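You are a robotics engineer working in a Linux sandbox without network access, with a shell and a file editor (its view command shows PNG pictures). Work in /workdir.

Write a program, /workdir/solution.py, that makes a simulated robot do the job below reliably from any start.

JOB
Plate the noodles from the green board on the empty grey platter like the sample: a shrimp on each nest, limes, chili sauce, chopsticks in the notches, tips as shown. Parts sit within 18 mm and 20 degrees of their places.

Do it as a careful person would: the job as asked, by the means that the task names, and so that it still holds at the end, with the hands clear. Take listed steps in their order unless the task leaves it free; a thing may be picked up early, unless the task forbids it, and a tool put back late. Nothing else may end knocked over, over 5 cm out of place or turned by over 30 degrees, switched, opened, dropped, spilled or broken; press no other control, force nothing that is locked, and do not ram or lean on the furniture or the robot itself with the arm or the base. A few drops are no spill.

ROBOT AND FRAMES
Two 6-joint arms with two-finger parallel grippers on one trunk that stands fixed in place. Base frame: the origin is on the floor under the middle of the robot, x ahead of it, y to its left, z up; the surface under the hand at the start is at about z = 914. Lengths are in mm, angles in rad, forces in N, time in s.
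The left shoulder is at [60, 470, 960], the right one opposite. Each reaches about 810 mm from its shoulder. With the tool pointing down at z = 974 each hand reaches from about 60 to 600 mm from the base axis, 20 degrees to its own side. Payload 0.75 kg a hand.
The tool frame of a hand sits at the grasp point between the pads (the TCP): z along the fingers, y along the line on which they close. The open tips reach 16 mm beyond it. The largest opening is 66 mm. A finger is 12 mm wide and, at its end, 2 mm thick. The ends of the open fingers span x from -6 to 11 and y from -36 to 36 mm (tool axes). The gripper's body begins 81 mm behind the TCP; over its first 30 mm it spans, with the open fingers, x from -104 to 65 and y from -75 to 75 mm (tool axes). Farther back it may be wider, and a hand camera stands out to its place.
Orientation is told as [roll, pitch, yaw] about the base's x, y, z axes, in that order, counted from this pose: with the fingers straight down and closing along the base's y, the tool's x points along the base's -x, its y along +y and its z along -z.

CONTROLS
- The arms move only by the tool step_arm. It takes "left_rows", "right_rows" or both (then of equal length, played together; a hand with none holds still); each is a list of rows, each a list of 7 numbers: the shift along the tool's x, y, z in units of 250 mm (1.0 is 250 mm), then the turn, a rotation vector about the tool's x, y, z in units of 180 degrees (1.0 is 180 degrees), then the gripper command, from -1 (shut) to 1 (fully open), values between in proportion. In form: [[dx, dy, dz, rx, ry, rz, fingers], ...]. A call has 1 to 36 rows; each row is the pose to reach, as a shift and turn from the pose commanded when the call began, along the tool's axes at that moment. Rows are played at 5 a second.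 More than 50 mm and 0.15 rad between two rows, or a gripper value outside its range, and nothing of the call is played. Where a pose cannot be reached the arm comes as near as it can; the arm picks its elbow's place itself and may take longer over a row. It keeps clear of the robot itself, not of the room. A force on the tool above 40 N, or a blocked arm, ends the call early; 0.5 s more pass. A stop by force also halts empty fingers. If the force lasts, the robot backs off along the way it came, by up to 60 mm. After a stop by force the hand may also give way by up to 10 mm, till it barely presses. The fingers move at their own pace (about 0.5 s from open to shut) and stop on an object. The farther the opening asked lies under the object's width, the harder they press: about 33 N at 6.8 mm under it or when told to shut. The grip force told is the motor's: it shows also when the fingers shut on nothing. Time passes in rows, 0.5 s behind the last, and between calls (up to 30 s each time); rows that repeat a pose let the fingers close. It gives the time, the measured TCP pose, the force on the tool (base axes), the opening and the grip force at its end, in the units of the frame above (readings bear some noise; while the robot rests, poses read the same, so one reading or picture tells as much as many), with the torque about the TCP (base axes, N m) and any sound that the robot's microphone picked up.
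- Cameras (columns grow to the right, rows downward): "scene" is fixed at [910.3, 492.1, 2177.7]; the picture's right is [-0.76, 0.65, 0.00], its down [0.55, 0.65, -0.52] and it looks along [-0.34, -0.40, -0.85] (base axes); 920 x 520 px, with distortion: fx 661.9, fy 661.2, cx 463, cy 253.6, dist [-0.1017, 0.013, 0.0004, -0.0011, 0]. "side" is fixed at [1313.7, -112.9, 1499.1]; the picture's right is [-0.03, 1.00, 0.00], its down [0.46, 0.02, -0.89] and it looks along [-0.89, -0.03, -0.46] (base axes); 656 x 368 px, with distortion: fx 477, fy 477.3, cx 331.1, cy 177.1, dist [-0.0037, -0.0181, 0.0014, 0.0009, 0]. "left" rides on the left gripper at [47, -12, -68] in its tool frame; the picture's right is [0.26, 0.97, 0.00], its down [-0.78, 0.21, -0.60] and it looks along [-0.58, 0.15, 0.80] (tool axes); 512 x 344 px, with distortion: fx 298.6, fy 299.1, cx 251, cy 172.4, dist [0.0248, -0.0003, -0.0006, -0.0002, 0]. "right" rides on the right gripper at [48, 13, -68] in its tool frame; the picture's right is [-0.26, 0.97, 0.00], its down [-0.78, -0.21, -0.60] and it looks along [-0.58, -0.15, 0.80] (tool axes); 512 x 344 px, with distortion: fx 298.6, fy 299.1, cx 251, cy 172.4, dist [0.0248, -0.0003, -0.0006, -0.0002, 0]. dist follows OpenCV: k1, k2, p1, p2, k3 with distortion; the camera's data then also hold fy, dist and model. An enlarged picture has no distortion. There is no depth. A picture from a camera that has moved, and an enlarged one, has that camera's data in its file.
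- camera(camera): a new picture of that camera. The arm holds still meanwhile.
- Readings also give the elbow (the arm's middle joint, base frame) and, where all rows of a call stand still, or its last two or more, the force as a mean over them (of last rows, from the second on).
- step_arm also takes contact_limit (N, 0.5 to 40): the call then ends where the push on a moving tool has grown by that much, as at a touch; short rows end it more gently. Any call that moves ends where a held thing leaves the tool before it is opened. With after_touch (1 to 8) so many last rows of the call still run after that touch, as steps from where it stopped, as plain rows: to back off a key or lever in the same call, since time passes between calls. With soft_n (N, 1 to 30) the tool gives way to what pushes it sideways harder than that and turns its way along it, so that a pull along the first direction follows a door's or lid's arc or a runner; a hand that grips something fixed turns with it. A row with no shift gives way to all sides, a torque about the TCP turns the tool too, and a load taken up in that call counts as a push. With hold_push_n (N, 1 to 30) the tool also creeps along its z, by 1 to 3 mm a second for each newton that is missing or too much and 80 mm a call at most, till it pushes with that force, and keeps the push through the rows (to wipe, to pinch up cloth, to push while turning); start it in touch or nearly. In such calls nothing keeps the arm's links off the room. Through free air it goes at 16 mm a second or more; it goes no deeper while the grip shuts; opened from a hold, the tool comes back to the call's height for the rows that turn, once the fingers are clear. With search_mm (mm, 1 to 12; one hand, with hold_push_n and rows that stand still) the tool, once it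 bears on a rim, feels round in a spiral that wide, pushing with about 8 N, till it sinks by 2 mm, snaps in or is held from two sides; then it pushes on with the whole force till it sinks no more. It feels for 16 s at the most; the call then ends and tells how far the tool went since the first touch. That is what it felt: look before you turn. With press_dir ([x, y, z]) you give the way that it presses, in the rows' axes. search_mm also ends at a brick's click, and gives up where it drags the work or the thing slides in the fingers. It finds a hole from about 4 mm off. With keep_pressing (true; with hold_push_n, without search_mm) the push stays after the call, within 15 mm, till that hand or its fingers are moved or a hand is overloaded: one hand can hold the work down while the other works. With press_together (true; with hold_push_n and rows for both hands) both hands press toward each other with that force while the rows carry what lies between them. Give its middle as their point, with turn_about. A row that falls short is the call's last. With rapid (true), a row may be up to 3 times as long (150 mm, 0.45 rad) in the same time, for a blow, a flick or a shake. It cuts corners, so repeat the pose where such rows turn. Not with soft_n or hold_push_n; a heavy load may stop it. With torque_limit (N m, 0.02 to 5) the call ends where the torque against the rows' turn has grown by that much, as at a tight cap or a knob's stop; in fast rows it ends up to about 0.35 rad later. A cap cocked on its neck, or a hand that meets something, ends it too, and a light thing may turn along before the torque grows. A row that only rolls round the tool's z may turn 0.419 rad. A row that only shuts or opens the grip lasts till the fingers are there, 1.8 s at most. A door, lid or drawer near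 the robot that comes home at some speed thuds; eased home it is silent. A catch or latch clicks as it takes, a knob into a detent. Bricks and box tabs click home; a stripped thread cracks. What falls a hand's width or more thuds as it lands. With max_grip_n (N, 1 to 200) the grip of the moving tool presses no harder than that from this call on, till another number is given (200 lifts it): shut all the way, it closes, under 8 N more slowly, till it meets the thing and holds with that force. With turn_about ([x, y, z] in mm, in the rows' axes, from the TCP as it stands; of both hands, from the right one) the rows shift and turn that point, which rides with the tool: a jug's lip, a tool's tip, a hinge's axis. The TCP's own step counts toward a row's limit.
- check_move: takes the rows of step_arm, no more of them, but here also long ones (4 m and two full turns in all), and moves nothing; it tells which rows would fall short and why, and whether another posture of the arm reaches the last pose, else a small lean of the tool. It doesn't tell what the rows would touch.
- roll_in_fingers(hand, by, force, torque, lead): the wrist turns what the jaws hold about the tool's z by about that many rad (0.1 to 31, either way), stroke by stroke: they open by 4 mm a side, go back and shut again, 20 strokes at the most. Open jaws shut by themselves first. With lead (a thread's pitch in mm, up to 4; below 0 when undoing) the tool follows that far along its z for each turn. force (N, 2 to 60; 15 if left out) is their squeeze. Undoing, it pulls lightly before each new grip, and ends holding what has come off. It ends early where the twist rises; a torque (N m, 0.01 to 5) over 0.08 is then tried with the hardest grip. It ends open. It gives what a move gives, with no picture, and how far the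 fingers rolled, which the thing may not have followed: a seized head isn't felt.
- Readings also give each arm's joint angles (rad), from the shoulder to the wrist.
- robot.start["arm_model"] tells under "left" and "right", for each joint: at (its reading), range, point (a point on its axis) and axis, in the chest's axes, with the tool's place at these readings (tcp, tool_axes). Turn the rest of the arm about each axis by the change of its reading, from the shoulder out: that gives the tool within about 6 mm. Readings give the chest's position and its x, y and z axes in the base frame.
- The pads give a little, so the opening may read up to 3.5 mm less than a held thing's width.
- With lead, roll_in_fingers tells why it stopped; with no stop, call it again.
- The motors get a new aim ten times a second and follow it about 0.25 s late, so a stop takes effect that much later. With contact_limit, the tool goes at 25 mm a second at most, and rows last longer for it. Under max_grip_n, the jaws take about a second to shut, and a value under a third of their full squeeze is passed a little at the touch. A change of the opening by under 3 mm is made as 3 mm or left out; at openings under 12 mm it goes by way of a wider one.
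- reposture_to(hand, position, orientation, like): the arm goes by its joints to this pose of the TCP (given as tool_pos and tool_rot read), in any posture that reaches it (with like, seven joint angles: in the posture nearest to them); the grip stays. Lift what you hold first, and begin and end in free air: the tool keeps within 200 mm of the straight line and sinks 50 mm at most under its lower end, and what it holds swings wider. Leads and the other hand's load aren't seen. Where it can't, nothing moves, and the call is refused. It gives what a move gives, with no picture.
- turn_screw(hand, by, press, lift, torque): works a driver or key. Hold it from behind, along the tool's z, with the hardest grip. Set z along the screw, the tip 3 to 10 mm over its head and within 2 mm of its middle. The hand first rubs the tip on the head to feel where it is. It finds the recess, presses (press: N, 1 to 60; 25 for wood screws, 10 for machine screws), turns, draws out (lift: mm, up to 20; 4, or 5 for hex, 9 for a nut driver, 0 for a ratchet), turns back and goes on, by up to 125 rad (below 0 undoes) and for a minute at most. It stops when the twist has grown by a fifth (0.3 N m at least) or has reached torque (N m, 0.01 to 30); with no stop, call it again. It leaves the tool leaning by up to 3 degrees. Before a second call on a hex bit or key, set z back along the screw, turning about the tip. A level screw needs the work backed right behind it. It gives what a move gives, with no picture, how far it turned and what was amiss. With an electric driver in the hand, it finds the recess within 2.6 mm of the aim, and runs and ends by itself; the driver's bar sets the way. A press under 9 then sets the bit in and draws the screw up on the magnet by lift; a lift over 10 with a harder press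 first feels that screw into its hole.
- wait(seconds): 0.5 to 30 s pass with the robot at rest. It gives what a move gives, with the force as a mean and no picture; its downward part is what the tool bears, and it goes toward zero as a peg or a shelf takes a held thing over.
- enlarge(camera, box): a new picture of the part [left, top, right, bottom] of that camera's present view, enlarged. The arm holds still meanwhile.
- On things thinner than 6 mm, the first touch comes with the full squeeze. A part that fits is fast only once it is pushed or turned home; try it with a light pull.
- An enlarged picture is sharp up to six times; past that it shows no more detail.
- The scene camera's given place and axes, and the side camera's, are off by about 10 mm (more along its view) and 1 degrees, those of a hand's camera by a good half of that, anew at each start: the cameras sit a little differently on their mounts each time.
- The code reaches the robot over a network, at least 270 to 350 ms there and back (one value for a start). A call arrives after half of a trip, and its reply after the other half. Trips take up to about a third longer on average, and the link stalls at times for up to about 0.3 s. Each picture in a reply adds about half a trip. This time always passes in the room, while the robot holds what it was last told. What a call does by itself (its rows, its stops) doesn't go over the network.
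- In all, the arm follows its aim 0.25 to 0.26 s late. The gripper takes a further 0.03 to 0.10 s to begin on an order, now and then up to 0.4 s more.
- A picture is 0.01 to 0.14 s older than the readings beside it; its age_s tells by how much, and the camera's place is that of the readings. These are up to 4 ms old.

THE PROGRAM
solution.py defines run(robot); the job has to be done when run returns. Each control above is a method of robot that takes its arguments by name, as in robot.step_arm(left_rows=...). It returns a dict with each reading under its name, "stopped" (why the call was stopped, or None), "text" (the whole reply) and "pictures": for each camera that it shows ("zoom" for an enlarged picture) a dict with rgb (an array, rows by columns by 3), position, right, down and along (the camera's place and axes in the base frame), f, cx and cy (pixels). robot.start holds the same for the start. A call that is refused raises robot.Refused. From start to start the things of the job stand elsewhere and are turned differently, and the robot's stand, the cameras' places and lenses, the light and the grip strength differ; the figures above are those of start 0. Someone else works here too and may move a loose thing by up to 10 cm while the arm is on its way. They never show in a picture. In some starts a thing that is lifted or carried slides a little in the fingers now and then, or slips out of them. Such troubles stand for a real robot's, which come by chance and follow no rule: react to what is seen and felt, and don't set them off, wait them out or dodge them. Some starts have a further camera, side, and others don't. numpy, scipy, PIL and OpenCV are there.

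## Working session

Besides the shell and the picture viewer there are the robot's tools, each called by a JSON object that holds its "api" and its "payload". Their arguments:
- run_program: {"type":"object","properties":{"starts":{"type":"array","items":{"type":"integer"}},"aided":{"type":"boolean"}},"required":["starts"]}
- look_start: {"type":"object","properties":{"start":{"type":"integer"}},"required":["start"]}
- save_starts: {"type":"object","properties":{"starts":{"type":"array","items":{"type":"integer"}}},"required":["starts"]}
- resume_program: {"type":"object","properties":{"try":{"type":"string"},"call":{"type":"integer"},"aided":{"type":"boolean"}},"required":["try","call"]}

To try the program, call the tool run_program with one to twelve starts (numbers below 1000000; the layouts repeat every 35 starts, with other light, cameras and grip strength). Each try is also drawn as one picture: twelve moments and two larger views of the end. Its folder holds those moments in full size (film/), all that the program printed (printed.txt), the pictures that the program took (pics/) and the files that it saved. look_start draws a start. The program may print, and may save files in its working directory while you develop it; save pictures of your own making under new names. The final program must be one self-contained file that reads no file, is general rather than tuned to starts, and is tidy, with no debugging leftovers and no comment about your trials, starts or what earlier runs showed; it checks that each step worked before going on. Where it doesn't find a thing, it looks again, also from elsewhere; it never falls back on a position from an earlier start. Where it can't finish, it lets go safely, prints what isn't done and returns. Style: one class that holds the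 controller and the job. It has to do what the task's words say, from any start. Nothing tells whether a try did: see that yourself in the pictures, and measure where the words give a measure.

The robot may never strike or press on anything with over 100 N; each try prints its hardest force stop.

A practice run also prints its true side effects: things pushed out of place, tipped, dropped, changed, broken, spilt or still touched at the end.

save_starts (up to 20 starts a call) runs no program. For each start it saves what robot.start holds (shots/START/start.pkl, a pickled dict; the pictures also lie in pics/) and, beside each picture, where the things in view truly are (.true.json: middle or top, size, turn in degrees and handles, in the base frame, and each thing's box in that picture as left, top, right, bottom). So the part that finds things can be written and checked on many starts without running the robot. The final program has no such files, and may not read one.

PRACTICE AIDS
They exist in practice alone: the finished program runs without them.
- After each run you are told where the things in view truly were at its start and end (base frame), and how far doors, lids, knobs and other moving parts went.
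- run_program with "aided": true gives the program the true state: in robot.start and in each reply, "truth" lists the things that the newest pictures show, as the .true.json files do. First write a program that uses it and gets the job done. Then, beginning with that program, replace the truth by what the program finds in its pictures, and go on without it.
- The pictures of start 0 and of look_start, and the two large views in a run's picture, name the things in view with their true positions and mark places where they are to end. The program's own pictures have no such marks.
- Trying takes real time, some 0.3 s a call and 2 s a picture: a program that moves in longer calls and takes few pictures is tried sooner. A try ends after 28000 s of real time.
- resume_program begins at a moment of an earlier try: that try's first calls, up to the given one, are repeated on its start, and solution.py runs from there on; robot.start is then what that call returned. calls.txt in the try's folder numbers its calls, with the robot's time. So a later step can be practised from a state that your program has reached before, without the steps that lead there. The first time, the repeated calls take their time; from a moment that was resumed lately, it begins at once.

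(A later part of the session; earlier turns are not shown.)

```bash
cd /workdir; cat src/d_move.py src/e_job.py
```

```text
    # -------------------------------------------------------------------------------------- moving

    def within_reach(self, hand, tools):
        """The poses, drawn toward the shoulder as far as the arm's length and the wrist's bend ask."""
        for _ in range(15):
            wrist = wrist_of(hand, tools) - self.state[SLOT[hand, 'base']]
            too_far = np.linalg.norm(wrist[..., :2], axis=-1) - np.sqrt(STRETCH ** 2 - wrist[..., 2] ** 2)
            too_bent = self.joints_for(hand, tools)[..., 4] - (JOINT_STOPS[1, 4] - 0.04)
            pull = np.where(too_far > 0.1, too_far, np.maximum(110 * too_bent, 0))
            if pull.max() < 0.1:
                break
            tools = shifted(tools, -pull[..., None] * unit(wrist * (1, 1, 0)))
        return tools

    def play(self, hand, aims, **limits):
        """Command these joint angles, one in each row. Gives whether all were played."""
        for first in range(0, len(aims), 36):
            steps = difference(tool_of(hand, self.aim[hand]), tool_of(hand, np.array(aims[first:first + 36])))
            rows = np.c_[steps / np.repeat((250, np.pi), 3), np.full(len(steps), self.grip[hand])]
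            try:
                self.readings = self.robot.step_arm(**{hand + '_rows': rows.tolist()}, **limits)
            except self.robot.Refused:
                return False
            self.aim[hand] = aims[first + len(steps) - 1]
            if self.readings['stopped'] or 'out of reach' in self.readings['text']:
                self.aim[hand], self.aim_spread[hand] = joints_of(hand, self.read_tool(hand)), AIM_SPREAD
                return False
        return True

    def move(self, hand, waypoints, pace, touching=False):
        """Lead the tool on straight lines through true poses, at a pace in mm a row. Gives whether it was not stopped.

        Each joint's aim is set ahead by its sag and its friction. What is left of an error corrects the next
        aims, unless the move is meant to end in a touch.
        """
        path, aims = [], [self.aim[hand]]
        for start, end in zip([self.tool(hand), *waypoints], waypoints):
            step = difference(start, end)
            count = int(max(np.linalg.norm(step[:3]) / pace, np.linalg.norm(step[3:]) / min(pace / 200, 0.13))) + 1
            path.extend(start @ twist(np.outer(np.arange(1, count + 1) / count, step)))
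        joints = before = joints_of(hand, self.read_tool(hand))
        lead = self.aim[hand] + slack(hand, joints)[0] - joints
        way = np.unwrap([joints, *self.joints_for(hand, self.within_reach(hand, np.array(path)))], axis=0)
        for wanted in way[1:].clip(*JOINT_STOPS):
            sag, band = slack(hand, wanted)
            moving = np.abs(wanted - joints) > 4e-4
            lead = np.where(moving, np.sign(wanted - joints) * band, np.clip(lead, -band, band))
            joints = np.where(moving, wanted, joints)
            aims.extend(in_rows(hand, aims[-1], joints - sag + lead))
        if not self.play(hand, aims[1:]):
            return False
        if not touching:
            self.learn_aim(hand, joints_of(hand, self.read_tool(hand)) - joints, joints != before)
        return True

    def learn_aim(self, hand, error, driven):
        """Rows count from a commanded pose that is not told. Estimate it from the joints' errors (a Kalman step)."""
        def corrected(step):
            return joints_of(hand, MIDDLE @ twist(step) @ inverse(MIDDLE) @ tool_of(hand, self.aim[hand]))
        slopes = (corrected(1e-5 * np.eye(6)) - corrected(np.zeros(6))).T / 1e-5
        spread, noise = self.aim_spread[hand] + AIM_DRIFT, np.diag(np.where(driven, 1, 25) * JOINT_SCATTER ** 2)
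        total = slopes @ spread @ slopes.T + noise
        total += noise * max(error @ np.linalg.solve(total, error) / 12 - 1, 0)
        gain = spread @ slopes.T @ np.linalg.inv(total)
        self.aim[hand], self.aim_spread[hand] = corrected(gain @ error), spread - gain @ slopes @ spread

    def miss(self, hand, target):
        """How far the tool is from a target."""
        return np.linalg.norm(self.tool(hand)[:3, 3] - self.within_reach(hand, target)[:3, 3])

    def settle(self, hand, target, pace):
        """Go to the target and correct what is left of an error. Gives whether the tool got there."""
        for tolerance in (1.5, 1.5, 2.5, 3.5, 3.5):
            if not self.move(hand, [target], pace) or self.miss(hand, target) > 8:
                break
            if self.miss(hand, target) < tolerance:
                return True
        return False

    def upward_push(self, hand):
        """The push from below on the tool as the shoulder feels it: of all joints, it shows the least friction."""
        arm = (self.tool(hand)[:3, 3] - shoulder(hand)) / 1000
        moment = np.cross(arm, self.readings[hand + '_contact_force']) + self.readings[hand + '_ft_torque']
        return np.cross(Z, moment) @ arm / (arm[:2] @ arm[:2])

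    def touch_down(self, hand, target):
        """Go on a little past the target, until the floor is felt. Gives whether the tool was not stopped."""
        for depth in range(1, 8):
            if not self.move(hand, [shifted(target, -depth * Z)], 3, touching=True):
                return False
            if self.upward_push(hand) > 3.5:
                break
        return True

    def set_fingers(self, hand, opening, **limits):
        self.grip[hand] = 2 * opening / OPEN - 1
        self.play(hand, [self.aim[hand]] * 2, **limits)
        return self.readings[hand + '_gripper_width']

    def headroom(self, hand, tools, heights):
        """How far the hand and its load are above the height map at these poses."""
        opening = max(self.readings[hand + '_gripper_width'], (self.grip[hand] + 1) * OPEN / 2)
        points = [fingers_at(tools, opening), transform(tools, BODY_POINTS)]
        if self.held:
            points.append(transform(tools @ self.held.in_hand, KINDS[self.held.kind].shape.skin))
        points = np.concatenate(points, -2)
        return (points[..., 2] - height_at(heights, points)).min(-1)

    def travel(self, hand, target, pace=36):
        """Rise as far as things on the way ask, swing over by the joints with the load level, and come down.

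        Gives whether the tool got there.
        """
        heights = self.obstacles(self.things).far
        for attempt in range(3):
            start = self.tool(hand)
            ends = joints_of(hand, np.array([start, self.within_reach(hand, target)]))
            swing = np.linalg.norm(target[:3, 3] - start[:3, 3]) / pace + np.abs(ends[1] - ends[0]).max() / 0.2
            arc = tool_of(hand, np.linspace(*ends, int(swing) + 2))
            for _ in range(3 if self.held else 0):
                ups = (arc @ self.held.in_hand)[:, :3, 2]
                arc[:, :3, :3] = turn(np.cross(ups, unit(np.linspace(ups[0], ups[-1], len(arc))))) @ arc[:, :3, :3]
            for _ in range(2):
                arc = self.within_reach(hand, arc)
                needed = arc[:, 2, 3] + np.maximum(12 - self.headroom(hand, arc, heights), 0)
                arc[:, 2, 3] = (needed - 0.4 * np.linalg.norm(arc[:, None, :2, 3] - arc[:, :2, 3], axis=-1)).max(1)
            easy_start = shifted(start, min(8, arc[0, 2, 3] - start[2, 3]) * Z)
            easy_end = shifted(target, min(10, arc[-1, 2, 3] - target[2, 3]) * Z)
            if self.move(hand, [easy_start, *arc, easy_end, target], pace) and self.miss(hand, target) < 7:
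                return True
            if self.held and not self.still_holds(hand):
                break
        return False

    def pinches(self, hand, thing):
        """Whether the fingers are still as far apart as the thing keeps them."""
        return self.readings[hand + '_gripper_width'] > max(0.6 * thing.width, thing.shut + 2)

    def still_holds(self, hand):
        self.set_fingers(hand, self.held.shut)
        return self.pinches(hand, self.held)

    def park(self, hand):
        """Take an empty hand out of the scene camera's view and out of the other arm's way."""
        target = pose(about(Z, -0.9 * SIDE[hand]) @ DOWN, (250, -700 * SIDE[hand], 1140))
        if self.miss(hand, target) > 40:
            self.travel(hand, target, 42)

    # -------------------------------------------------------------------------------------- looking

    def zoom_on(self, name, margin):
        """An enlarged view of a tray, the things nearest to it and a margin."""
        points = np.vstack([transform(self.tray(name), grid(*np.outer(TRAY_SIZE[name], (-0.5, 0.5)), (20,))),
                            *(transform(thing.pose, 0.7 * KINDS[thing.kind].shape.skin)
                              for thing in self.things if self.nearest_tray(thing) == name)])
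        return self.picture('scene', (points[:, None] + margin * np.array([X, -X, Y, -Y])).reshape(-1, 3))

    def view_pose(self, hand, spot, roll, tilt):
        """A pose from which the hand's camera sees a spot on the counter."""
        bearing = np.arctan2(*(spot[:2] - shoulder(hand)[:2])[::-1])
        axes = about(Z, bearing) @ about(Y, -tilt) @ DOWN @ about(Z, roll)
        sight = axes @ unit(np.array([-0.4, 0, 1]))
        return self.within_reach(hand, pose(axes, np.append(spot[:2], COUNTER) + 150 * sight / sight[2]))

    def calibrate(self):
        """Find the trays, and fit the cameras and the arms to their outlines in views from all sides."""
        self.grip = dict.fromkeys(SIDE, 1.0)
        for hand in SIDE:
            self.park(hand)
        whole = self.picture('scene')
        if not all(self.find_tray(whole, name) for name in TRAYS):
            return False
        views = [self.zoom_on(name, 70) for name in TRAYS]
        for hand, name in (('left', 'board'), ('right', 'platter')):
            for roll, tilt, along in ((-2.3, 0.5, 90), (-1.4, 0, -90), (-0.5, 0.3, 60), (0.4, 0, -60), (1.3, 0.5, 90),
                                      (2.2, 0.1, -90), (0.8, 0.6, None)):
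                spot = (transform(self.tray(name), along * X[None])[0] if along else
                        (self.tray('board')[:3, 3] + self.tray('platter')[:3, 3]) / 2)
                self.travel(hand, self.view_pose(hand, spot, roll * SIDE[hand], tilt), 42)
                views.append(self.picture(hand))
            self.park(hand)
            if not self.fit_fingers(hand, views[-7:]):
                return False
        wrong = self.fit_trays(views, (35, 30, 25, 25, 20, 15, 12, 10, 8, 6, 5, 4, 3, 3, 2, 2, 1.5))
        self.spread *= 6
        whole.pose = self.camera(whole, self.state)
        self.find_front_edge(whole)
        self.orient_board(views[1])
        self.weigh_notches(views[0])
        return len(wrong) < 6 and not any(sight.view.name == 'scene' for sight in wrong)

    def survey(self):
        """Bring all knowledge up to date from the scene camera, with both arms out of its way."""
        for hand in SIDE:
            self.park(hand)
        for margin, least in ((50, 1.4), (60, 1.05), (140, 1.05)):
            for name in TRAYS:
                view = self.zoom_on(name, margin)
                if name in self.misplaced_trays(view) and self.find_tray(self.picture('scene'), name):
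                    view = self.zoom_on(name, margin + 20)
                    self.fit_trays([view], (15, 12, 10, 8, 6, 5, 4, 3, 2, 1.5))
                for thing in self.things:
                    self.track(view, thing, focus=False)
                self.detect(view, least)
            if not self.missing():
                return

    def search(self):
        """Look round the trays from close by, until all parts are known."""
        for hand, name in (('left', 'board'), ('right', 'platter')):
            for x, y in ((-1, -1), (0, -1), (1, -1), (1, 1), (0, 1), (-1, 1)):
                if self.missing():
                    spot = transform(self.tray(name), np.array([[150 * x, 0.4 * TRAY_SIZE[name][1] * y, 0]]))[0]
                    self.travel(hand, self.view_pose(hand, spot, self.rng.uniform(-1, 1), 0.3))
                    view = self.picture(hand)
                    self.misplaced_trays(view)
                    self.detect(view, 1.05)
            self.park(hand)

    def look_at(self, hand, thing):
        """Measure a thing with the hand's camera. Gives whether it is still there, and the same way up as thought."""
        view, overturned = self.picture(hand), thing.overturned
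        self.misplaced_trays(view)
        self.track(view, thing, focus=True)
        return self.knows(thing) and thing.overturned == overturned

    def check_held(self, view):
        """Measure how the part sits between the fingers. (A chopstick is squared up by them.)"""
        thing, tool = self.held, view.pose @ inverse(self.eye(view.name, self.state))
        thing.pose, back = tool @ thing.in_hand, inverse(view.pose)
        if thing.kind == 'stick':
            return
        evidence = evidence_for(view, thing.kind, view.hidden)
        area = agreement(view, thing.kind, evidence, back @ thing.pose)[1] * (1 - NEUTRAL)

        def judge(poses):
            change = difference(thing.in_hand, inverse(tool) @ poses)
            doubt = 0.006 * np.linalg.norm(change * (1, 1, 4, 30, 30, 20), axis=-1)
            return poses, agreement(view, thing.kind, evidence, back @ poses)[0] / area - doubt
        play = KINDS[thing.kind].play + (0, 0, 3, 0, 0, 0)
        thing.pose = climb(judge, thing.pose[None], 0.6 * play, 10, self.rng)[0]
        seen = inverse(tool) @ self.polish(view, thing, view.hidden).pose
        change = np.append((seen - thing.in_hand)[:3, 3], difference(inverse(seen), inverse(thing.in_hand))[3:])
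        change *= change ** 2 / (change ** 2 + np.square(IN_HAND_NOISE))
        thing.in_hand = pose(turn(change[3:]) @ thing.in_hand[:3, :3], thing.in_hand[:3, 3] + change[:3])
        thing.pose = tool @ thing.in_hand

    # -------------------------------------------------------------------------------------- the job

    def approach(self, move):
        """Bring the hand over a thing and look at it from there, until the grip is settled. Gives that grip, or None."""
        hand, thing, grip = move.hand, move.thing, self.choose_grip(move)
        for attempt in range(4):
            before, self.grip[hand] = grip, 2 * grip.opening / OPEN - 1
            if not self.travel(hand, grip.tool @ pose(position=-48 * Z)):
                self.failed_grips.append(grip.tool)
                return None
            grip = self.choose_grip(move, before.tool) if self.look_at(hand, thing) else None
            if grip is None:
                break
            change = difference(before.tool, grip.tool)
            if np.linalg.norm(change[:3]) < 8 and np.linalg.norm(change[3:]) < 0.25:
                return grip
        self.failed_grips.append(before.tool)
        return None

    def pick(self, move):
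        """Take a thing and try the grip with a short lift. Gives whether it is in the hand."""
        hand, thing, grip = move.hand, move.thing, self.approach(move)
        if grip is None:
            return False
        self.grip[hand] = 2 * grip.opening / OPEN - 1
        tips = fingers_at(grip.tool, grip.opening)
        touch = thing.kind == 'lime' and (tips[:, 2] - height_at(self.ground, tips)).min() < FLOOR_GAP + 1
        if (self.move(hand, [grip.tool @ pose(position=-36 * Z)], 8) and self.settle(hand, shifted(grip.tool, 2 * touch * Z), 6)
                and (not touch or self.touch_down(hand, grip.tool))):
            thing.shut = 0.68 * grip.width * (thing.kind == 'lime')  # if it slips, the tips are not to sweep the ground
            thing.width, start = self.set_fingers(hand, thing.shut, max_grip_n=GRIP_FORCE[thing.kind]), self.tool(hand)
            if abs(thing.width + 1 - grip.width) < 0.1 * grip.width + 3 and self.pinches(hand, thing):
                self.move(hand, [shifted(start, 9 * Z)], 3)
                if self.set_fingers(hand, thing.shut) > thing.width - 1.5:
                    self.things, self.held = self.others(thing), thing
                    thing.origin, thing.grip, thing.in_hand = start, grip, inverse(grip.tool) @ thing.pose
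                    thing.in_hand[[0, 2], 3] = (inverse(start) @ thing.pose)[[0, 2], 3]
                    return True
                if self.pinches(hand, thing):
                    self.move(hand, [shifted(start, 2 * Z)], 3, touching=True)
            self.distrust(thing.kind, grip)
        self.failed_grips.append(grip.tool)
        self.let_go(hand, grip.opening)
        return False

    def distrust(self, kind, grip):
        """Prefer other ways to hold this kind of part after a grip has slipped."""
        extra = 0.7 * (self.grip_costs[kind] - GRIPS[kind].costs) + 1.5 * (GRIPS[kind].widths == grip.width)
        self.grip_costs[kind] = GRIPS[kind].costs + extra - extra.min()

    def shove(self, move):
        """Push a thing along a planned path, if a close look finds it where it was taken to be."""
        hand, thing, before = move.hand, move.thing, move.thing.pose
        self.grip[hand] = 2 * move.opening / OPEN - 1
        if (self.travel(hand, move.path[0] @ pose(position=-48 * Z)) and self.look_at(hand, thing)
                and np.linalg.norm(difference(before, thing.pose) * (1, 1, 1, 12, 12, 12)) < 6):
            if self.move(hand, [move.path[0] @ pose(position=-36 * Z)], 8) and self.settle(hand, move.path[0], 6):
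                self.move(hand, move.path[1:], 5, touching=True)
                self.move(hand, [move.path[-2]], 5, touching=True)
            self.things = self.others(thing)
            self.let_go(hand, move.opening)

    def let_go(self, hand, opening):
        """Open the fingers and draw them back along their length."""
        self.held = None
        self.set_fingers(hand, opening)
        self.move(hand, [self.tool(hand) @ pose(position=-back * Z) for back in (12, 50)], 10)

    def put_pose(self, hand, goal, turns):
        """The best tool pose that sets the held part down on a goal, or None."""
        thing, width = self.held, self.readings[hand + '_gripper_width']
        kind, drops = KINDS[thing.kind], np.array([0, 1, 2, 3.5, 5])
        errors = np.vstack([np.zeros(6), self.rng.uniform(-1, 1, (30, 6))])
        exact = (goal @ turns.poses)[:, None]
        rough = exact @ twist(errors * kind.doubt)
        exact_low, rough_low = (transform(poses, kind.shape.skin)[..., 2].min(-1, keepdims=True) for poses in (exact, rough))
        tools = shifted((rough @ inverse(thing.in_hand))[:, :, None], (exact_low - rough_low + drops)[..., None] * Z)
        costs = self.strain(hand, tools, min(width + 11, OPEN), width, self.obstacles(self.things))
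        costs = costs + turns.costs[:, None, None] + 3 * np.linalg.norm(errors, axis=1, keepdims=True) + 0.7 * drops
        return tools.reshape(-1, 4, 4)[costs.argmin()] if np.isfinite(costs).any() else None

    def carry(self, hand, goal, turns):
        """Bring the held part over a goal and check there how it sits in the fingers. Gives the tool's last pose, or None."""
        tool = self.put_pose(hand, goal, turns)
        for attempt in range(4):
            if tool is None or not self.travel(hand, shifted(tool, 14 * Z), 24):
                break
            name, view = self.nearest_tray(Record(pose=goal)), self.picture(hand)
            on_tray = inverse(self.tray(name)) @ goal
            self.check_held(view)
            if name in self.misplaced_trays(view) and name in self.misplaced_trays(self.zoom_on(name, 50)):
                break
            goal = self.tray(name) @ on_tray
            before, tool = tool, self.put_pose(hand, goal, turns)
            if tool is not None and np.linalg.norm(difference(before, tool) * (1, 1, 1, 40, 40, 40)) < 14:
                return tool
        return None

    def put(self, move):
        """Set the held part down on its goal or, where that fails, back where it was."""
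        hand, thing = move.hand, self.held
        tool = self.carry(hand, move.goal, move.turns)
        if tool is None and self.still_holds(hand):
            self.failed_grips.append(thing.origin)
            tool = shifted(thing.origin, Z)
            self.travel(hand, shifted(tool, 14 * Z), 24)
        if tool is not None and self.settle(hand, shifted(tool, 6 * Z), 6):
            self.move(hand, [shifted(tool, -Z)], 3, touching=True)
        if self.pinches(hand, thing):
            landing = self.tool(hand) @ thing.in_hand
            if thing.overturned and lean(landing @ LIME_FLIP) < lean(landing):
                landing, thing.overturned, self.turnovers = landing @ LIME_FLIP, False, self.turnovers + 1
            thing.pose = levelled(KINDS[thing.kind].shape, landing, self.support(thing.kind))
            self.things.append(thing)
        else:
            self.distrust(thing.kind, thing.grip)
        self.let_go(hand, min(thing.width + 11, OPEN))
        if self.knows(thing):
            self.look_at(hand, thing)

    def work(self):
        """Gives the places that are still empty at the end."""
        if not any(self.calibrate() for attempt in range(2)):
            return self.places()
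        if self.notch_vote < 0:
            self.state[SLOT['platter']][2] += np.pi
            self.map_ground()
        searches = 0
        for attempt in range(80):
            self.survey()
            places = self.places()
            move = self.next_move(places)
            if move is None:
                if all(place.thing for place in places) or searches == 3:
                    break
                searches += 1
                self.search()
                continue
            self.tries[move.thing.kind] += 1
            if move.path is not None:
                self.shove(move)
            elif self.pick(move):
                self.put(move)
                self.relays = 0 if move.final else self.relays + 1
        return [place for place in places if not place.thing]


def run(robot):
    empty = Plater(robot).work()
    print('Not done: ' + ', '.join(place.kind for place in empty) if empty else 'All parts are plated.')
```

```bash
cd /workdir; cat src/b_see.py
```

```text
# The calibration is one vector. Each entry: its prior deviations.
CALIBRATION = {
    'scene': (12, 12, 20, 0.018, 0.018, 0.018),
    'platter': (25, 25, 0.08), 'board': (25, 25, 0.08),
    **{(hand, 'joints'): (0.012, 0.004, 0.005, 0.045, 0.035, 0.05) for hand in SIDE},
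    **{(hand, 'base'): (5, 4, 1) for hand in SIDE},
    **{(hand, 'tool'): (0.8, 0.5, 0.5) for hand in SIDE},
    **{(hand, 'eye'): (4, 4, 7, 0.006, 0.006, 0.006) for hand in SIDE},
    **{(camera, 'shake'): (0.4, 0.4, 0.4, 0.002, 0.002, 0.002) for camera in ('scene', *SIDE)},
}
SLOT = {name: slice(end - len(CALIBRATION[name]), end)
        for name, end in zip(CALIBRATION, np.cumsum([len(entry) for entry in CALIBRATION.values()]))}
RELAY_COST, SHOVE_COST = 2.0, 7.0
IN_HAND_NOISE = (2.5, 3, 2, 0.25, 0.14, 0.25)  # a smaller slide of a held part, in the tool's axes, is hardly believed


class Plater:
    """The controller and the job."""

    def __init__(self, robot):
        self.robot, self.readings, self.rng = robot, robot.start, np.random.default_rng(0)
        self.spread = np.diag(np.concatenate(list(CALIBRATION.values())) ** 2.0)
        self.state = np.zeros(len(self.spread))
        self.whites = {camera: [] for camera in ('scene', *SIDE)}
        self.mount = {hand: inverse(self.read_tool(hand)) @ camera_pose(robot.start['pictures'][hand]) for hand in SIDE}
        self.scene_mount = camera_pose(robot.start['pictures']['scene'])
        self.aim = {hand: joints_of(hand, self.read_tool(hand)) for hand in SIDE}
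        self.grip, self.aim_spread = dict.fromkeys(SIDE, 1.0), dict.fromkeys(SIDE, AIM_SPREAD)
        self.things, self.held, self.failed_grips, self.tries = [], None, [], dict.fromkeys(KINDS, 0)
        self.grip_costs, self.relays, self.turnovers = {kind: grips.costs for kind, grips in GRIPS.items()}, 0, 0
        self.front_edge, self.notch_vote = (0, 0, 230), 0.0
        self.map_ground()

    # -------------------------------------------------------------------------------------- where things are

    def read_tool(self, hand):
        axes = Rotation.from_euler('xyz', self.readings[hand + '_tool_rot']).as_matrix() @ DOWN
        return pose(axes, self.readings[hand + '_tool_pos'])

    def true_tool(self, hand, joints, state):
        tool = tool_of(hand, joints + state[..., SLOT[hand, 'joints']]) @ self.flange(hand, state)
        return shifted(tool, state[..., SLOT[hand, 'base']])

    @staticmethod
    def flange(hand, state):
        return pose(position=state[..., SLOT[hand, 'tool']]) @ twist(state[..., SLOT[hand, 'shake']])

    def tool(self, hand):
        """Where the tool truly is."""
        return self.true_tool(hand, joints_of(hand, self.read_tool(hand)), self.state)

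    def joints_for(self, hand, tool):
        """The joint readings at which the tool is truly at this pose."""
        tool = shifted(tool, -self.state[SLOT[hand, 'base']]) @ inverse(self.flange(hand, self.state))
        return joints_of(hand, tool) - self.state[SLOT[hand, 'joints']]

    def eye(self, hand, state):
        return self.mount[hand] @ twist(state[..., SLOT[hand, 'eye']])

    def camera(self, view, state):
        if view.name == 'scene':
            return view.told @ twist(state[..., SLOT['scene']] + state[..., SLOT['scene', 'shake']])
        joints = joints_of(view.name, view.told @ inverse(self.mount[view.name]))
        return self.true_tool(view.name, joints, state) @ self.eye(view.name, state)

    def tray(self, name, state=None):
        place = (self.state if state is None else state)[..., SLOT[name]]
        return pose(about(Z, place[..., 2]), place * (1, 1, 0) + COUNTER * Z)

    def nearest_tray(self, thing):
        return min(TRAYS, key=lambda name: (np.abs((inverse(self.tray(name)) @ thing.pose)[:2, 3]) - np.array(TRAY_SIZE[name]) / 2).max())

    def forget(self, name, value=0.0):
        slot = SLOT[name]
        self.state[slot], self.spread[slot], self.spread[:, slot] = value, 0, 0
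        self.spread[slot, slot] = np.diag(np.square(CALIBRATION[name]))

    def map_ground(self):
        self.ground = np.full(MAP_SIZE[::-1], COUNTER, np.float32)
        for name, heights in RELIEFS.items():
            back = 2 * (inverse(self.tray(name)) @ pose(position=np.append(MAP_ORIGIN, 0)))[:2, [0, 1, 3]]
            back[:, 2] += np.array(heights.shape[::-1]) // 2
            laid = cv2.warpAffine(heights, back, MAP_SIZE, flags=cv2.INTER_NEAREST | cv2.WARP_INVERSE_MAP)
            self.ground = np.maximum(self.ground, COUNTER + laid)
        x, y = np.meshgrid(*(np.arange(size, dtype=np.float32) + origin for size, origin in zip(MAP_SIZE, MAP_ORIGIN)))
        inland = x - np.polyval(self.front_edge, y)
        beside = transform(self.tray('platter'), TRAYS['platter'].pieces[0])[:, 1].min() - y
        self.room = np.minimum.reduce([inland, COUNTER_DEPTH - inland, 15 - beside]).astype(np.float32)
        heights = np.maximum(self.ground, COUNTER + np.interp(beside, *SAMPLE_PROFILE)).astype(np.float32)
        self.wider_ground = {margin: grown(heights, margin) for margin in (2, 6, 14)}
        self.wider_ground[14][inland > COUNTER_DEPTH + 20] = COUNTER + STOVE_TOP

    def others(self, thing):
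        return [other for other in self.things if other is not thing]

    def knows(self, thing):
        return any(other is thing for other in self.things)

    def missing(self):
        known = [thing.kind for thing in self.things + [self.held] * bool(self.held)]
        return [name for name, kind in KINDS.items() if known.count(name) < kind.count]

    def support(self, kind):
        """The height map that a part of this kind can lie on."""
        return with_things(self.ground, [thing for thing in self.things if kind == 'shrimp' and thing.kind == 'nest'])

    # -------------------------------------------------------------------------------------- seeing

    def picture(self, camera, points=None):
        """A new view; of the scene camera enlarged so that it just shows these points."""
        if points is None:
            picture = self.robot.camera(camera=camera)['pictures'][camera]
        else:
            lens = self.robot.start['pictures'][camera]
            seen = transform(inverse(self.scene_mount @ twist(self.state[SLOT['scene']])), points)
            flat = seen[:, :2] / seen[:, 2:]
            pixels = flat * (1 + lens['dist'][0] * (flat ** 2).sum(1, keepdims=True)) * lens['f'] + (lens['cx'], lens['cy'])
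            whole = np.array(lens['rgb'].shape[1::-1])
            size = whole * np.clip((np.ptp(pixels, axis=0) / whole).max(), 1 / 6, 1)
            corner = np.clip((pixels.min(0) + pixels.max(0) - size) / 2, 0, whole - size)
            picture = self.robot.enlarge(camera=camera, box=[int(v) for v in (*corner, *(corner + size))])['pictures']['zoom']
        view = develop(picture, self.whites[camera])
        view.name = camera
        self.whites[camera].append(view.white)
        self.forget((camera, 'shake'))
        view.pose, view.frame = self.camera(view, self.state), view.hidden
        if camera in SIDE:
            view.opening = self.readings[camera + '_gripper_width']
            self.hide_fingers(view)
        return view

    def finger_sights(self, view):
        dark = np.clip(-4 * view.colour[..., 2] - 1.4, view.chance['robot'], 1)
        return [Record(view=view, shape=shape, evidence=dark, hidden=view.frame, spacing=1,
                       place=lambda state, y=side * view.opening / 2: inverse(self.eye(view.name, state)) @ pose(position=y * Y))
                for side, shape in FINGERS.items()]

    def hide_fingers(self, view):
        view.hidden = view.frame | (cv2.dilate(view.black.view(np.uint8), np.ones((7, 7), np.uint8)) > 0)
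        for sight in self.finger_sights(view):
            view.hidden |= silhouette(view, sight.shape, sight.place(self.state), 4)

    def fit_fingers(self, hand, views):
        """Find the place of a hand's camera on the hand, from the best of several first guesses."""
        fits = []
        for view in views:
            view.hidden = view.frame
        sights = [sight for view in views[::2] for sight in self.finger_sights(view)]
        for guess in grid((-8, 0, 8), (-4, 4), (-9, 9)):
            self.forget((hand, 'eye'), np.append(guess, (0, 0, 0)))
            state, spread = fit_outlines(sights, self.state, self.spread, (12, 10, 8, 6, 4, 3, 2, 1, 0.7))
            fits.append((np.nan_to_num([sight.share for sight in sights]).mean(), state, spread))
        share, self.state, self.spread = max(fits, key=lambda fit: fit[0])
        self.fits = fits
        for view in views:
            self.hide_fingers(view)
        return share > 0.75

    def find_tray(self, view, name):
        """Find a tray anew, as a rectangle of its colour and size. The sample's platter shows less of the colour."""
        chance, spots = from_above(view, view.chance[name] * ~view.hidden, COUNTER + 12, 4)
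        chance[spots[..., 0] < 250] = 0
        old, offsets = self.state[SLOT[name]].copy(), grid(*[np.arange(-240, 241, 4)] * 2)[:, ::-1]
        near = np.linalg.norm(spots - old[:2], axis=-1) < 150 if old.any() else spots[..., 0] < 620
        found = []
        for angle in old[2] + np.radians(np.arange(-90, 90, 2)):
            out = (np.abs(offsets @ about(Z, angle)[:2, :2]) - np.array(TRAY_SIZE[name]) / 2).max(1).reshape(121, 121)
            inside, border, ring = out < 0, (out < 0) & (out > -20), (out > 4) & (out < 24)
            template = (inside / inside.sum() + border / border.sum()) / 2 - ring / ring.sum()
            score = cv2.filter2D(chance, -1, template, borderType=cv2.BORDER_CONSTANT)[near]
            found.append((score.max(), (*spots[near][score.argmax()], angle)))
        score, place = max(found)
        self.score = score
        if score > 0.35:
            riders = [thing for thing in self.things if self.nearest_tray(thing) == name]
            before = self.tray(name)
            self.forget(name, place)
            for thing in riders:
                thing.pose = self.tray(name) @ inverse(before) @ thing.pose
            self.map_ground()
        return score > 0.35

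    def find_front_edge(self, view):
        """Find the gentle curve along which the bright counter begins."""
        curves, y = grid(np.arange(4) * 1e-4, np.arange(-0.21, 0.13, 0.015), np.arange(210, 350, 3)), np.arange(-300, 550, 20)
        points = np.stack(np.broadcast_arrays(curves @ np.vander(y, 3).T, y, COUNTER), -1)
        bright = np.clip(1.3 + 4 * view.colour[..., 2], 0, 1)
        inside, outside = (lookup(bright, project(view, transform(inverse(view.pose), points + step * X))) for step in (4, -4))
        self.front_edge = curves[(inside - outside).mean(1).argmax()]
        self.map_ground()

    def cover(self, view, things, margin=3):
        hidden = view.hidden.copy()
        for thing in things:
            hidden |= silhouette(view, KINDS[thing.kind].shape, inverse(view.pose) @ thing.pose, margin)
        return hidden

    def screen(self, view, frame):
        """The pixels in which a tray may hide the foot of a thing that lies behind it, at this pose."""
        middle, hidden = frame[:3, 3], np.zeros_like(view.hidden)
        levels = height_at(self.ground, middle + np.outer((0, 10, 20, 25), unit((view.pose[:3, 3] - middle) * (1, 1, 0))))
        for name, shape in TRAYS.items() if levels[0] == COUNTER < levels.max() else ():
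            hidden |= silhouette(view, shape, inverse(view.pose) @ self.tray(name)) & (view.chance[name] > 0.3)
        return hidden

    def tray_sights(self, view):
        """The platter is seen by the top of its rim, the board together with its dark sides."""
        hidden = self.cover(view, self.things + [self.held] * bool(self.held))
        evidence = {name: np.exp(-((view.colour[..., :2] - np.float32(SURFACES[name][:2])) ** 2).sum(-1) / 0.013)
                    for name in TRAYS}
        evidence['board'] = np.clip(-5 * view.colour[..., 2] - 1.75, evidence['board'], 1)
        return [Record(name=name, view=view, shape=shape, hidden=hidden, spacing=4, evidence=evidence[name],
                       place=lambda state, name=name: inverse(self.camera(view, state)) @ self.tray(name, state))
                for name, shape in TRAYS.items()]

    def fit_trays(self, views, reaches):
        """Refine the calibration on the trays' outlines. Gives the sights that do not match."""
        sights = [sight for view in views for sight in self.tray_sights(view)]
        state, spread = fit_outlines(sights, self.state, self.spread, reaches)
        wrong = [sight for sight in sights if sight.share < 0.4]
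        self.sights = sights
        if wrong:
            state, spread = fit_outlines([sight for sight in sights if sight.share >= 0.4], self.state, self.spread, reaches)
        for thing in self.things:
            nearest = self.nearest_tray(thing)
            thing.pose = self.tray(nearest, state) @ inverse(self.tray(nearest)) @ thing.pose
        self.state, self.spread = state, spread
        for view in views:
            view.pose = self.camera(view, state)
        self.map_ground()
        return wrong

    def orient_board(self, view):
        """Turn the board's frame so that its rests lie under the red chopsticks."""
        strip = grid(np.arange(-130, 20, 2), np.arange(-105, -40), (REST_TOP + 4,))
        placed = inverse(view.pose) @ self.tray('board')
        here, opposite = (lookup(view.chance['red'], project(view, transform(placed, strip * (k, k, 1)))).sum() for k in (1, -1))
        if opposite > here:
            self.state[SLOT['board']][2] += np.pi
            self.map_ground()

    def weigh_notches(self, view):
        """Add to the vote on which end of the platter has the notches: there the rim's brightness varies."""
        rims = np.array([grid(end * np.arange(96, 147), side * np.array([80.5, 82, 83.5]), (17,))
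                         for end in (1, -1) for side in (1, -1)])
        pixels = project(view, transform(inverse(view.pose) @ self.tray('platter'), rims))
        if not lookup(self.cover(view, self.things).view(np.uint8), pixels, cv2.INTER_NEAREST).any():
            light = lookup(view.colour, pixels)[..., 2].reshape(2, 2, -1, 3)
            variation = np.abs(light[:, :, 3:] - light[:, :, :-3]).mean((1, 2, 3))
            self.notch_vote += np.log(variation[0] / variation[1])

    def quality(self, view, thing, hidden):
        """The share of a thing that is in view, and how well that share matches (1 is best)."""
        placed = inverse(view.pose) @ thing.pose
        evidence = evidence_for(view, thing.kind, hidden)
        match, area = agreement(view, thing.kind, evidence, placed)
        evidence[~hidden] = NEUTRAL + 1
        visible = agreement(view, thing.kind, evidence, placed)[0]
        return visible / area, match / max(visible, 1e-6) / (1 - NEUTRAL)

    def seat(self, thing):
        """Lay a thing level on its support where it cannot be leaning, or hardly is. Gives whether it lies level."""
        shape, heights = KINDS[thing.kind].shape, self.support(thing.kind)
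        level = levelled(shape, thing.pose, heights)
        even = np.ptp(height_at(heights, transform(level, shape.skin * (1.1, 1.1, 1)))) < 1
        offset = np.abs((transform(level, shape.skin) - transform(thing.pose, shape.skin))[:, 2]).max()
        if offset < (12 if even else 4):
            thing.pose = level
        return thing.pose is level

    def polish(self, view, thing, hidden):
        """Fit a thing's outline, and rate how well the thing then explains the picture."""
        level = thing is not self.held and self.seat(thing)
        kind, placed = KINDS[thing.kind], inverse(view.pose) @ thing.pose
        evidence = np.minimum(evidence_for(view, thing.kind, view.frame).max(-1), 1)
        sight = Record(view=view, shape=kind.shape, evidence=evidence, hidden=hidden, spacing=2,
                       place=lambda step: placed @ twist(step))
        doubt = kind.doubt * ((1, 1, 0.2, 0.2, 0.2, 1) if level else (1, 1, 0.3, 0.6, 0.6, 1) if thing is self.held else 1)
        step = fit_outlines([sight], np.zeros(6), np.diag(doubt ** 2), (3, 3, 2, 2, 1.5, 1.2))[0]
        if sight.share > 0.35:
            thing.pose = thing.pose @ twist(step)
            if level:
                self.seat(thing)
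        thing.edge, (thing.visible, thing.match) = np.nan_to_num(sight.share), self.quality(view, thing, hidden)
        thing.score = thing.visible * (thing.match + thing.edge - 0.9) + 0.1 * seated(thing.kind, thing.pose)
        return thing

    def locate(self, view, kind, starts, hidden):
        """The part that explains the picture best, near these poses or, for a lime that fits badly, rolled over."""
        best = self.best_fit(view, kind, starts, hidden)
        if kind == 'lime' and best.edge < 0.7 and best.match > 0.3:
            other = self.best_fit(view, kind, pose(LIME_POSTURES.reshape(-1, 3, 3), best.pose[:3, 3]), hidden)
            best = other if other.score > best.score + 0.15 else best
        return best

    def best_fit(self, view, kind, starts, hidden):
        """The part that explains the picture best, of those that lie stable near these poses."""
        shape, evidence, heights, back = KINDS[kind].shape, evidence_for(view, kind, hidden), self.support(kind), inverse(view.pose)
        area, fits = agreement(view, kind, evidence, back @ starts)[1].mean() * (1 - NEUTRAL), []

        def judge(poses):
            poses = lowered(shape, poses, heights)
            steady = seated(kind, poses) - wobble(shape, poses, heights)
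            return poses, agreement(view, kind, evidence, back @ poses)[0] / area + 0.1 * steady
        untilted = climb(judge, starts, KINDS[kind].play * (1, 1, 1, 0, 0, 1), 9, self.rng)
        for found in (*untilted[:2], *climb(judge, starts, KINDS[kind].play, 11, self.rng)[:3]):
            if kind == 'lime':
                found = min(found, found @ LIME_FLIP, key=lean)
            if kind == 'stick':
                slid = found @ pose(position=np.outer(np.arange(-30, 31), Y))
                drift = np.linalg.norm(slid[:, None, :3, 3] - starts[:, :3, 3], axis=-1).min(1)
                found = slid[(agreement(view, kind, evidence, back @ slid)[0] / area - 0.002 * drift).argmax()]
            fits.append(self.polish(view, Record(kind=kind, pose=found, overturned=False), hidden))
            fits[-1].score -= 0.1 * wobble(shape, lowered(shape, fits[-1].pose, heights), heights)
        return max(fits, key=lambda fit: fit.score)

    def in_front(self, view, thing):
        distance = [np.linalg.norm(other.pose[:3, 3] - view.pose[:3, 3]) - 2 * other.pose[2, 3]
                    for other in (thing, *self.things)]
        nearer = [other for other, d in zip(self.things, distance[1:]) if d < distance[0] and other is not thing]
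        return nearer + [self.held] * bool(self.held)

    def track(self, view, thing, focus):
        """Drop a thing that is gone, and follow one that has clearly moved or is in focus."""
        hidden, before = self.cover(view, self.in_front(view, thing)) | self.screen(view, thing.pose), thing.pose
        (visible, match), distance = self.quality(view, thing, hidden), np.linalg.norm(before[:3, 3] - view.pose[:3, 3])
        if visible < (0.12 if focus else 0.3) or not focus and self.quality(view, thing, view.frame)[0] < 0.97:
            return
        best = self.polish(view, Record(kind=thing.kind, pose=before), hidden)
        if best.edge < 0.8 or best.match < 0.85 or lean(best.pose) > 0.05 or thing.kind == 'stick':
            starts = shifted(before, self.rng.normal(0, 4, (4, 3)) * (1, 1, 0)) if thing.kind == 'lime' else before[None]
            found = self.locate(view, thing.kind, starts, hidden)
            best = found if found.score > best.score + 0.03 else best
        old, new = project(view, transform(inverse(view.pose) @ np.array([before, best.pose]), KINDS[thing.kind].shape.skin))
        thing.match, thing.edge = best.match, best.edge
        if best.match < (0.25 if thing.kind == 'nest' else 0.5) or focus and best.edge < 0.5:
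            if match < 0.1 or not focus:
                self.things = self.others(thing)
        elif focus or np.linalg.norm(new - old, axis=1).max() * distance / view.f > 3.5:
            thing.pose = best.pose
            if focus and thing.kind == 'lime' and lean(thing.pose) < 0.7:
                self.check_face(view, thing, hidden)
        swing = difference(before, best.pose)[3:]
        if thing.kind == 'shrimp' and np.linalg.norm(swing) < 0.15:
            trust = 1 if best.edge > 0.8 else 0 if focus else 0.3  # a faint outline tells little of its turn
            thing.pose = pose(before[:3, :3] @ turn(trust * swing), thing.pose[:3, 3])

    def check_face(self, view, lime, hidden):
        """Note whether a lime shows its plain cut face, where the sample shows the one with white lines."""
        face, shifts = inverse(view.pose) @ lime.pose @ LIME_FACE, grid(*[np.linspace(-2.5, 2.5, 11)] * 2, (0,))
        pixels = project(view, transform(face, LIME_LINES.reshape(-1, 3, 3) + shifts[:, None, None]))
        clear = ~lookup(hidden.view(np.uint8), pixels, cv2.INTER_NEAREST).any((0, 2))
        facing = -unit(face[:3, 3]) @ face[:3, 2]
        if facing > 0.22 and clear.mean() > 0.5 and self.turnovers < 5:
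            whiter = lookup(view.colour, pixels[:, clear])[..., 1] @ (0.5, -1, 0.5)
            lime.lines = whiter.clip(-0.1, 0.1).mean(1).max(), facing
            lime.overturned = whiter.clip(-0.1, 0.1).mean(1).max() < 0.035 * facing

    def detect(self, view, least):
        """Look for the parts that are not known yet. Colour and outline together have to match at least this well."""
        for name in self.missing():
            hidden = self.cover(view, [thing for thing in self.things if (name, thing.kind) != ('shrimp', 'nest')], 1)
            for starts in islice(self.guesses(view, name, hidden), KINDS[name].count + 2):
                thing = self.locate(view, name, starts, hidden | self.screen(view, starts[0]))
                if thing.visible > 0.5 and thing.match > 0.6 and thing.edge > 0.25 and thing.match + thing.edge > least:
                    hidden = hidden | self.cover(view, [thing], 1)
                    if self.quality(view, thing, view.hidden)[0] > 0.95:
                        self.things.append(thing)
                if name not in self.missing():
                    break

    def guesses(self, view, name, hidden):
        """For each likely place of a part, as seen from above, yield starting poses."""
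        kind, heights = KINDS[name], self.support(name)[::2, ::2]
        evidence = evidence_for(view, name, hidden)[..., 0] * ~hidden
        if name == 'shrimp':
            evidence += view.chance['red'] * ~hidden
        elif name != 'stick':
            evidence = evidence_for(view, name, hidden).max(-1) * ~hidden
        above, spots = from_above(view, evidence, heights + kind.half, 2)
        above[self.room[::2, ::2] < 8] = 0
        above[np.linalg.norm(spots - view.pose[:2, 3], axis=-1) > view.f / 0.6] = 0
        angles, size = np.linspace(0, 2 * np.pi, 90 if name == 'stick' else 1, endpoint=False), 57 if name == 'stick' else 16
        response, angle_at = np.zeros((2, *above.shape))
        for angle in angles:
            points = kind.shape.points[kind.shape.parts == 0] if name == 'stick' else kind.shape.points
            template = np.zeros((2 * size + 1,) * 2, np.float32)
            hull = cv2.convexHull(np.round((points @ about(Z, angle).T)[:, :2] / 2 + size).astype(np.int32))
            cv2.fillConvexPoly(template, hull, 1)
            fit = cv2.filter2D(above, -1, template / template.sum(), borderType=cv2.BORDER_CONSTANT)
            response, angle_at = np.maximum(fit, response), np.where(fit > response, angle, angle_at)
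        while response.max() > 0.3:
            at = np.unravel_index(response.argmax(), response.shape)
            spot, angle = np.append(spots[at], heights[at] + kind.half), angle_at[at]
            local = (spots - spots[at]) @ about(Z, angle)[:2, :2]
            response[np.linalg.norm(local / ((12, 130) if name == 'stick' else 36), axis=-1) < 1] = 0
            if name == 'stick':
                sight = (view.pose[:3, 3] - spot) / (view.pose[2, 3] - spot[2])
                yield np.array([pose(about(Z, angle + back * np.pi), spot - 50 * back * about(Z, angle)[:, 1] + rise * sight)
                                for back, rise in product((0, 1), (0, 7, 14))])
            else:
                yield pose(about(Z, np.linspace(0, 2 * np.pi, 2 if kind.round else 8, endpoint=False)), spot)

    def misplaced_trays(self, view):
        """Refine the calibration on a view. Gives the names of the trays that it does not show in their places."""
        for name in TRAYS:
            self.spread[SLOT[name], SLOT[name]] += np.diag(np.square([0.4, 0.4, 0.002]))
        return [sight.name for sight in self.fit_trays([view], (4, 3, 2, 1.5))]
```

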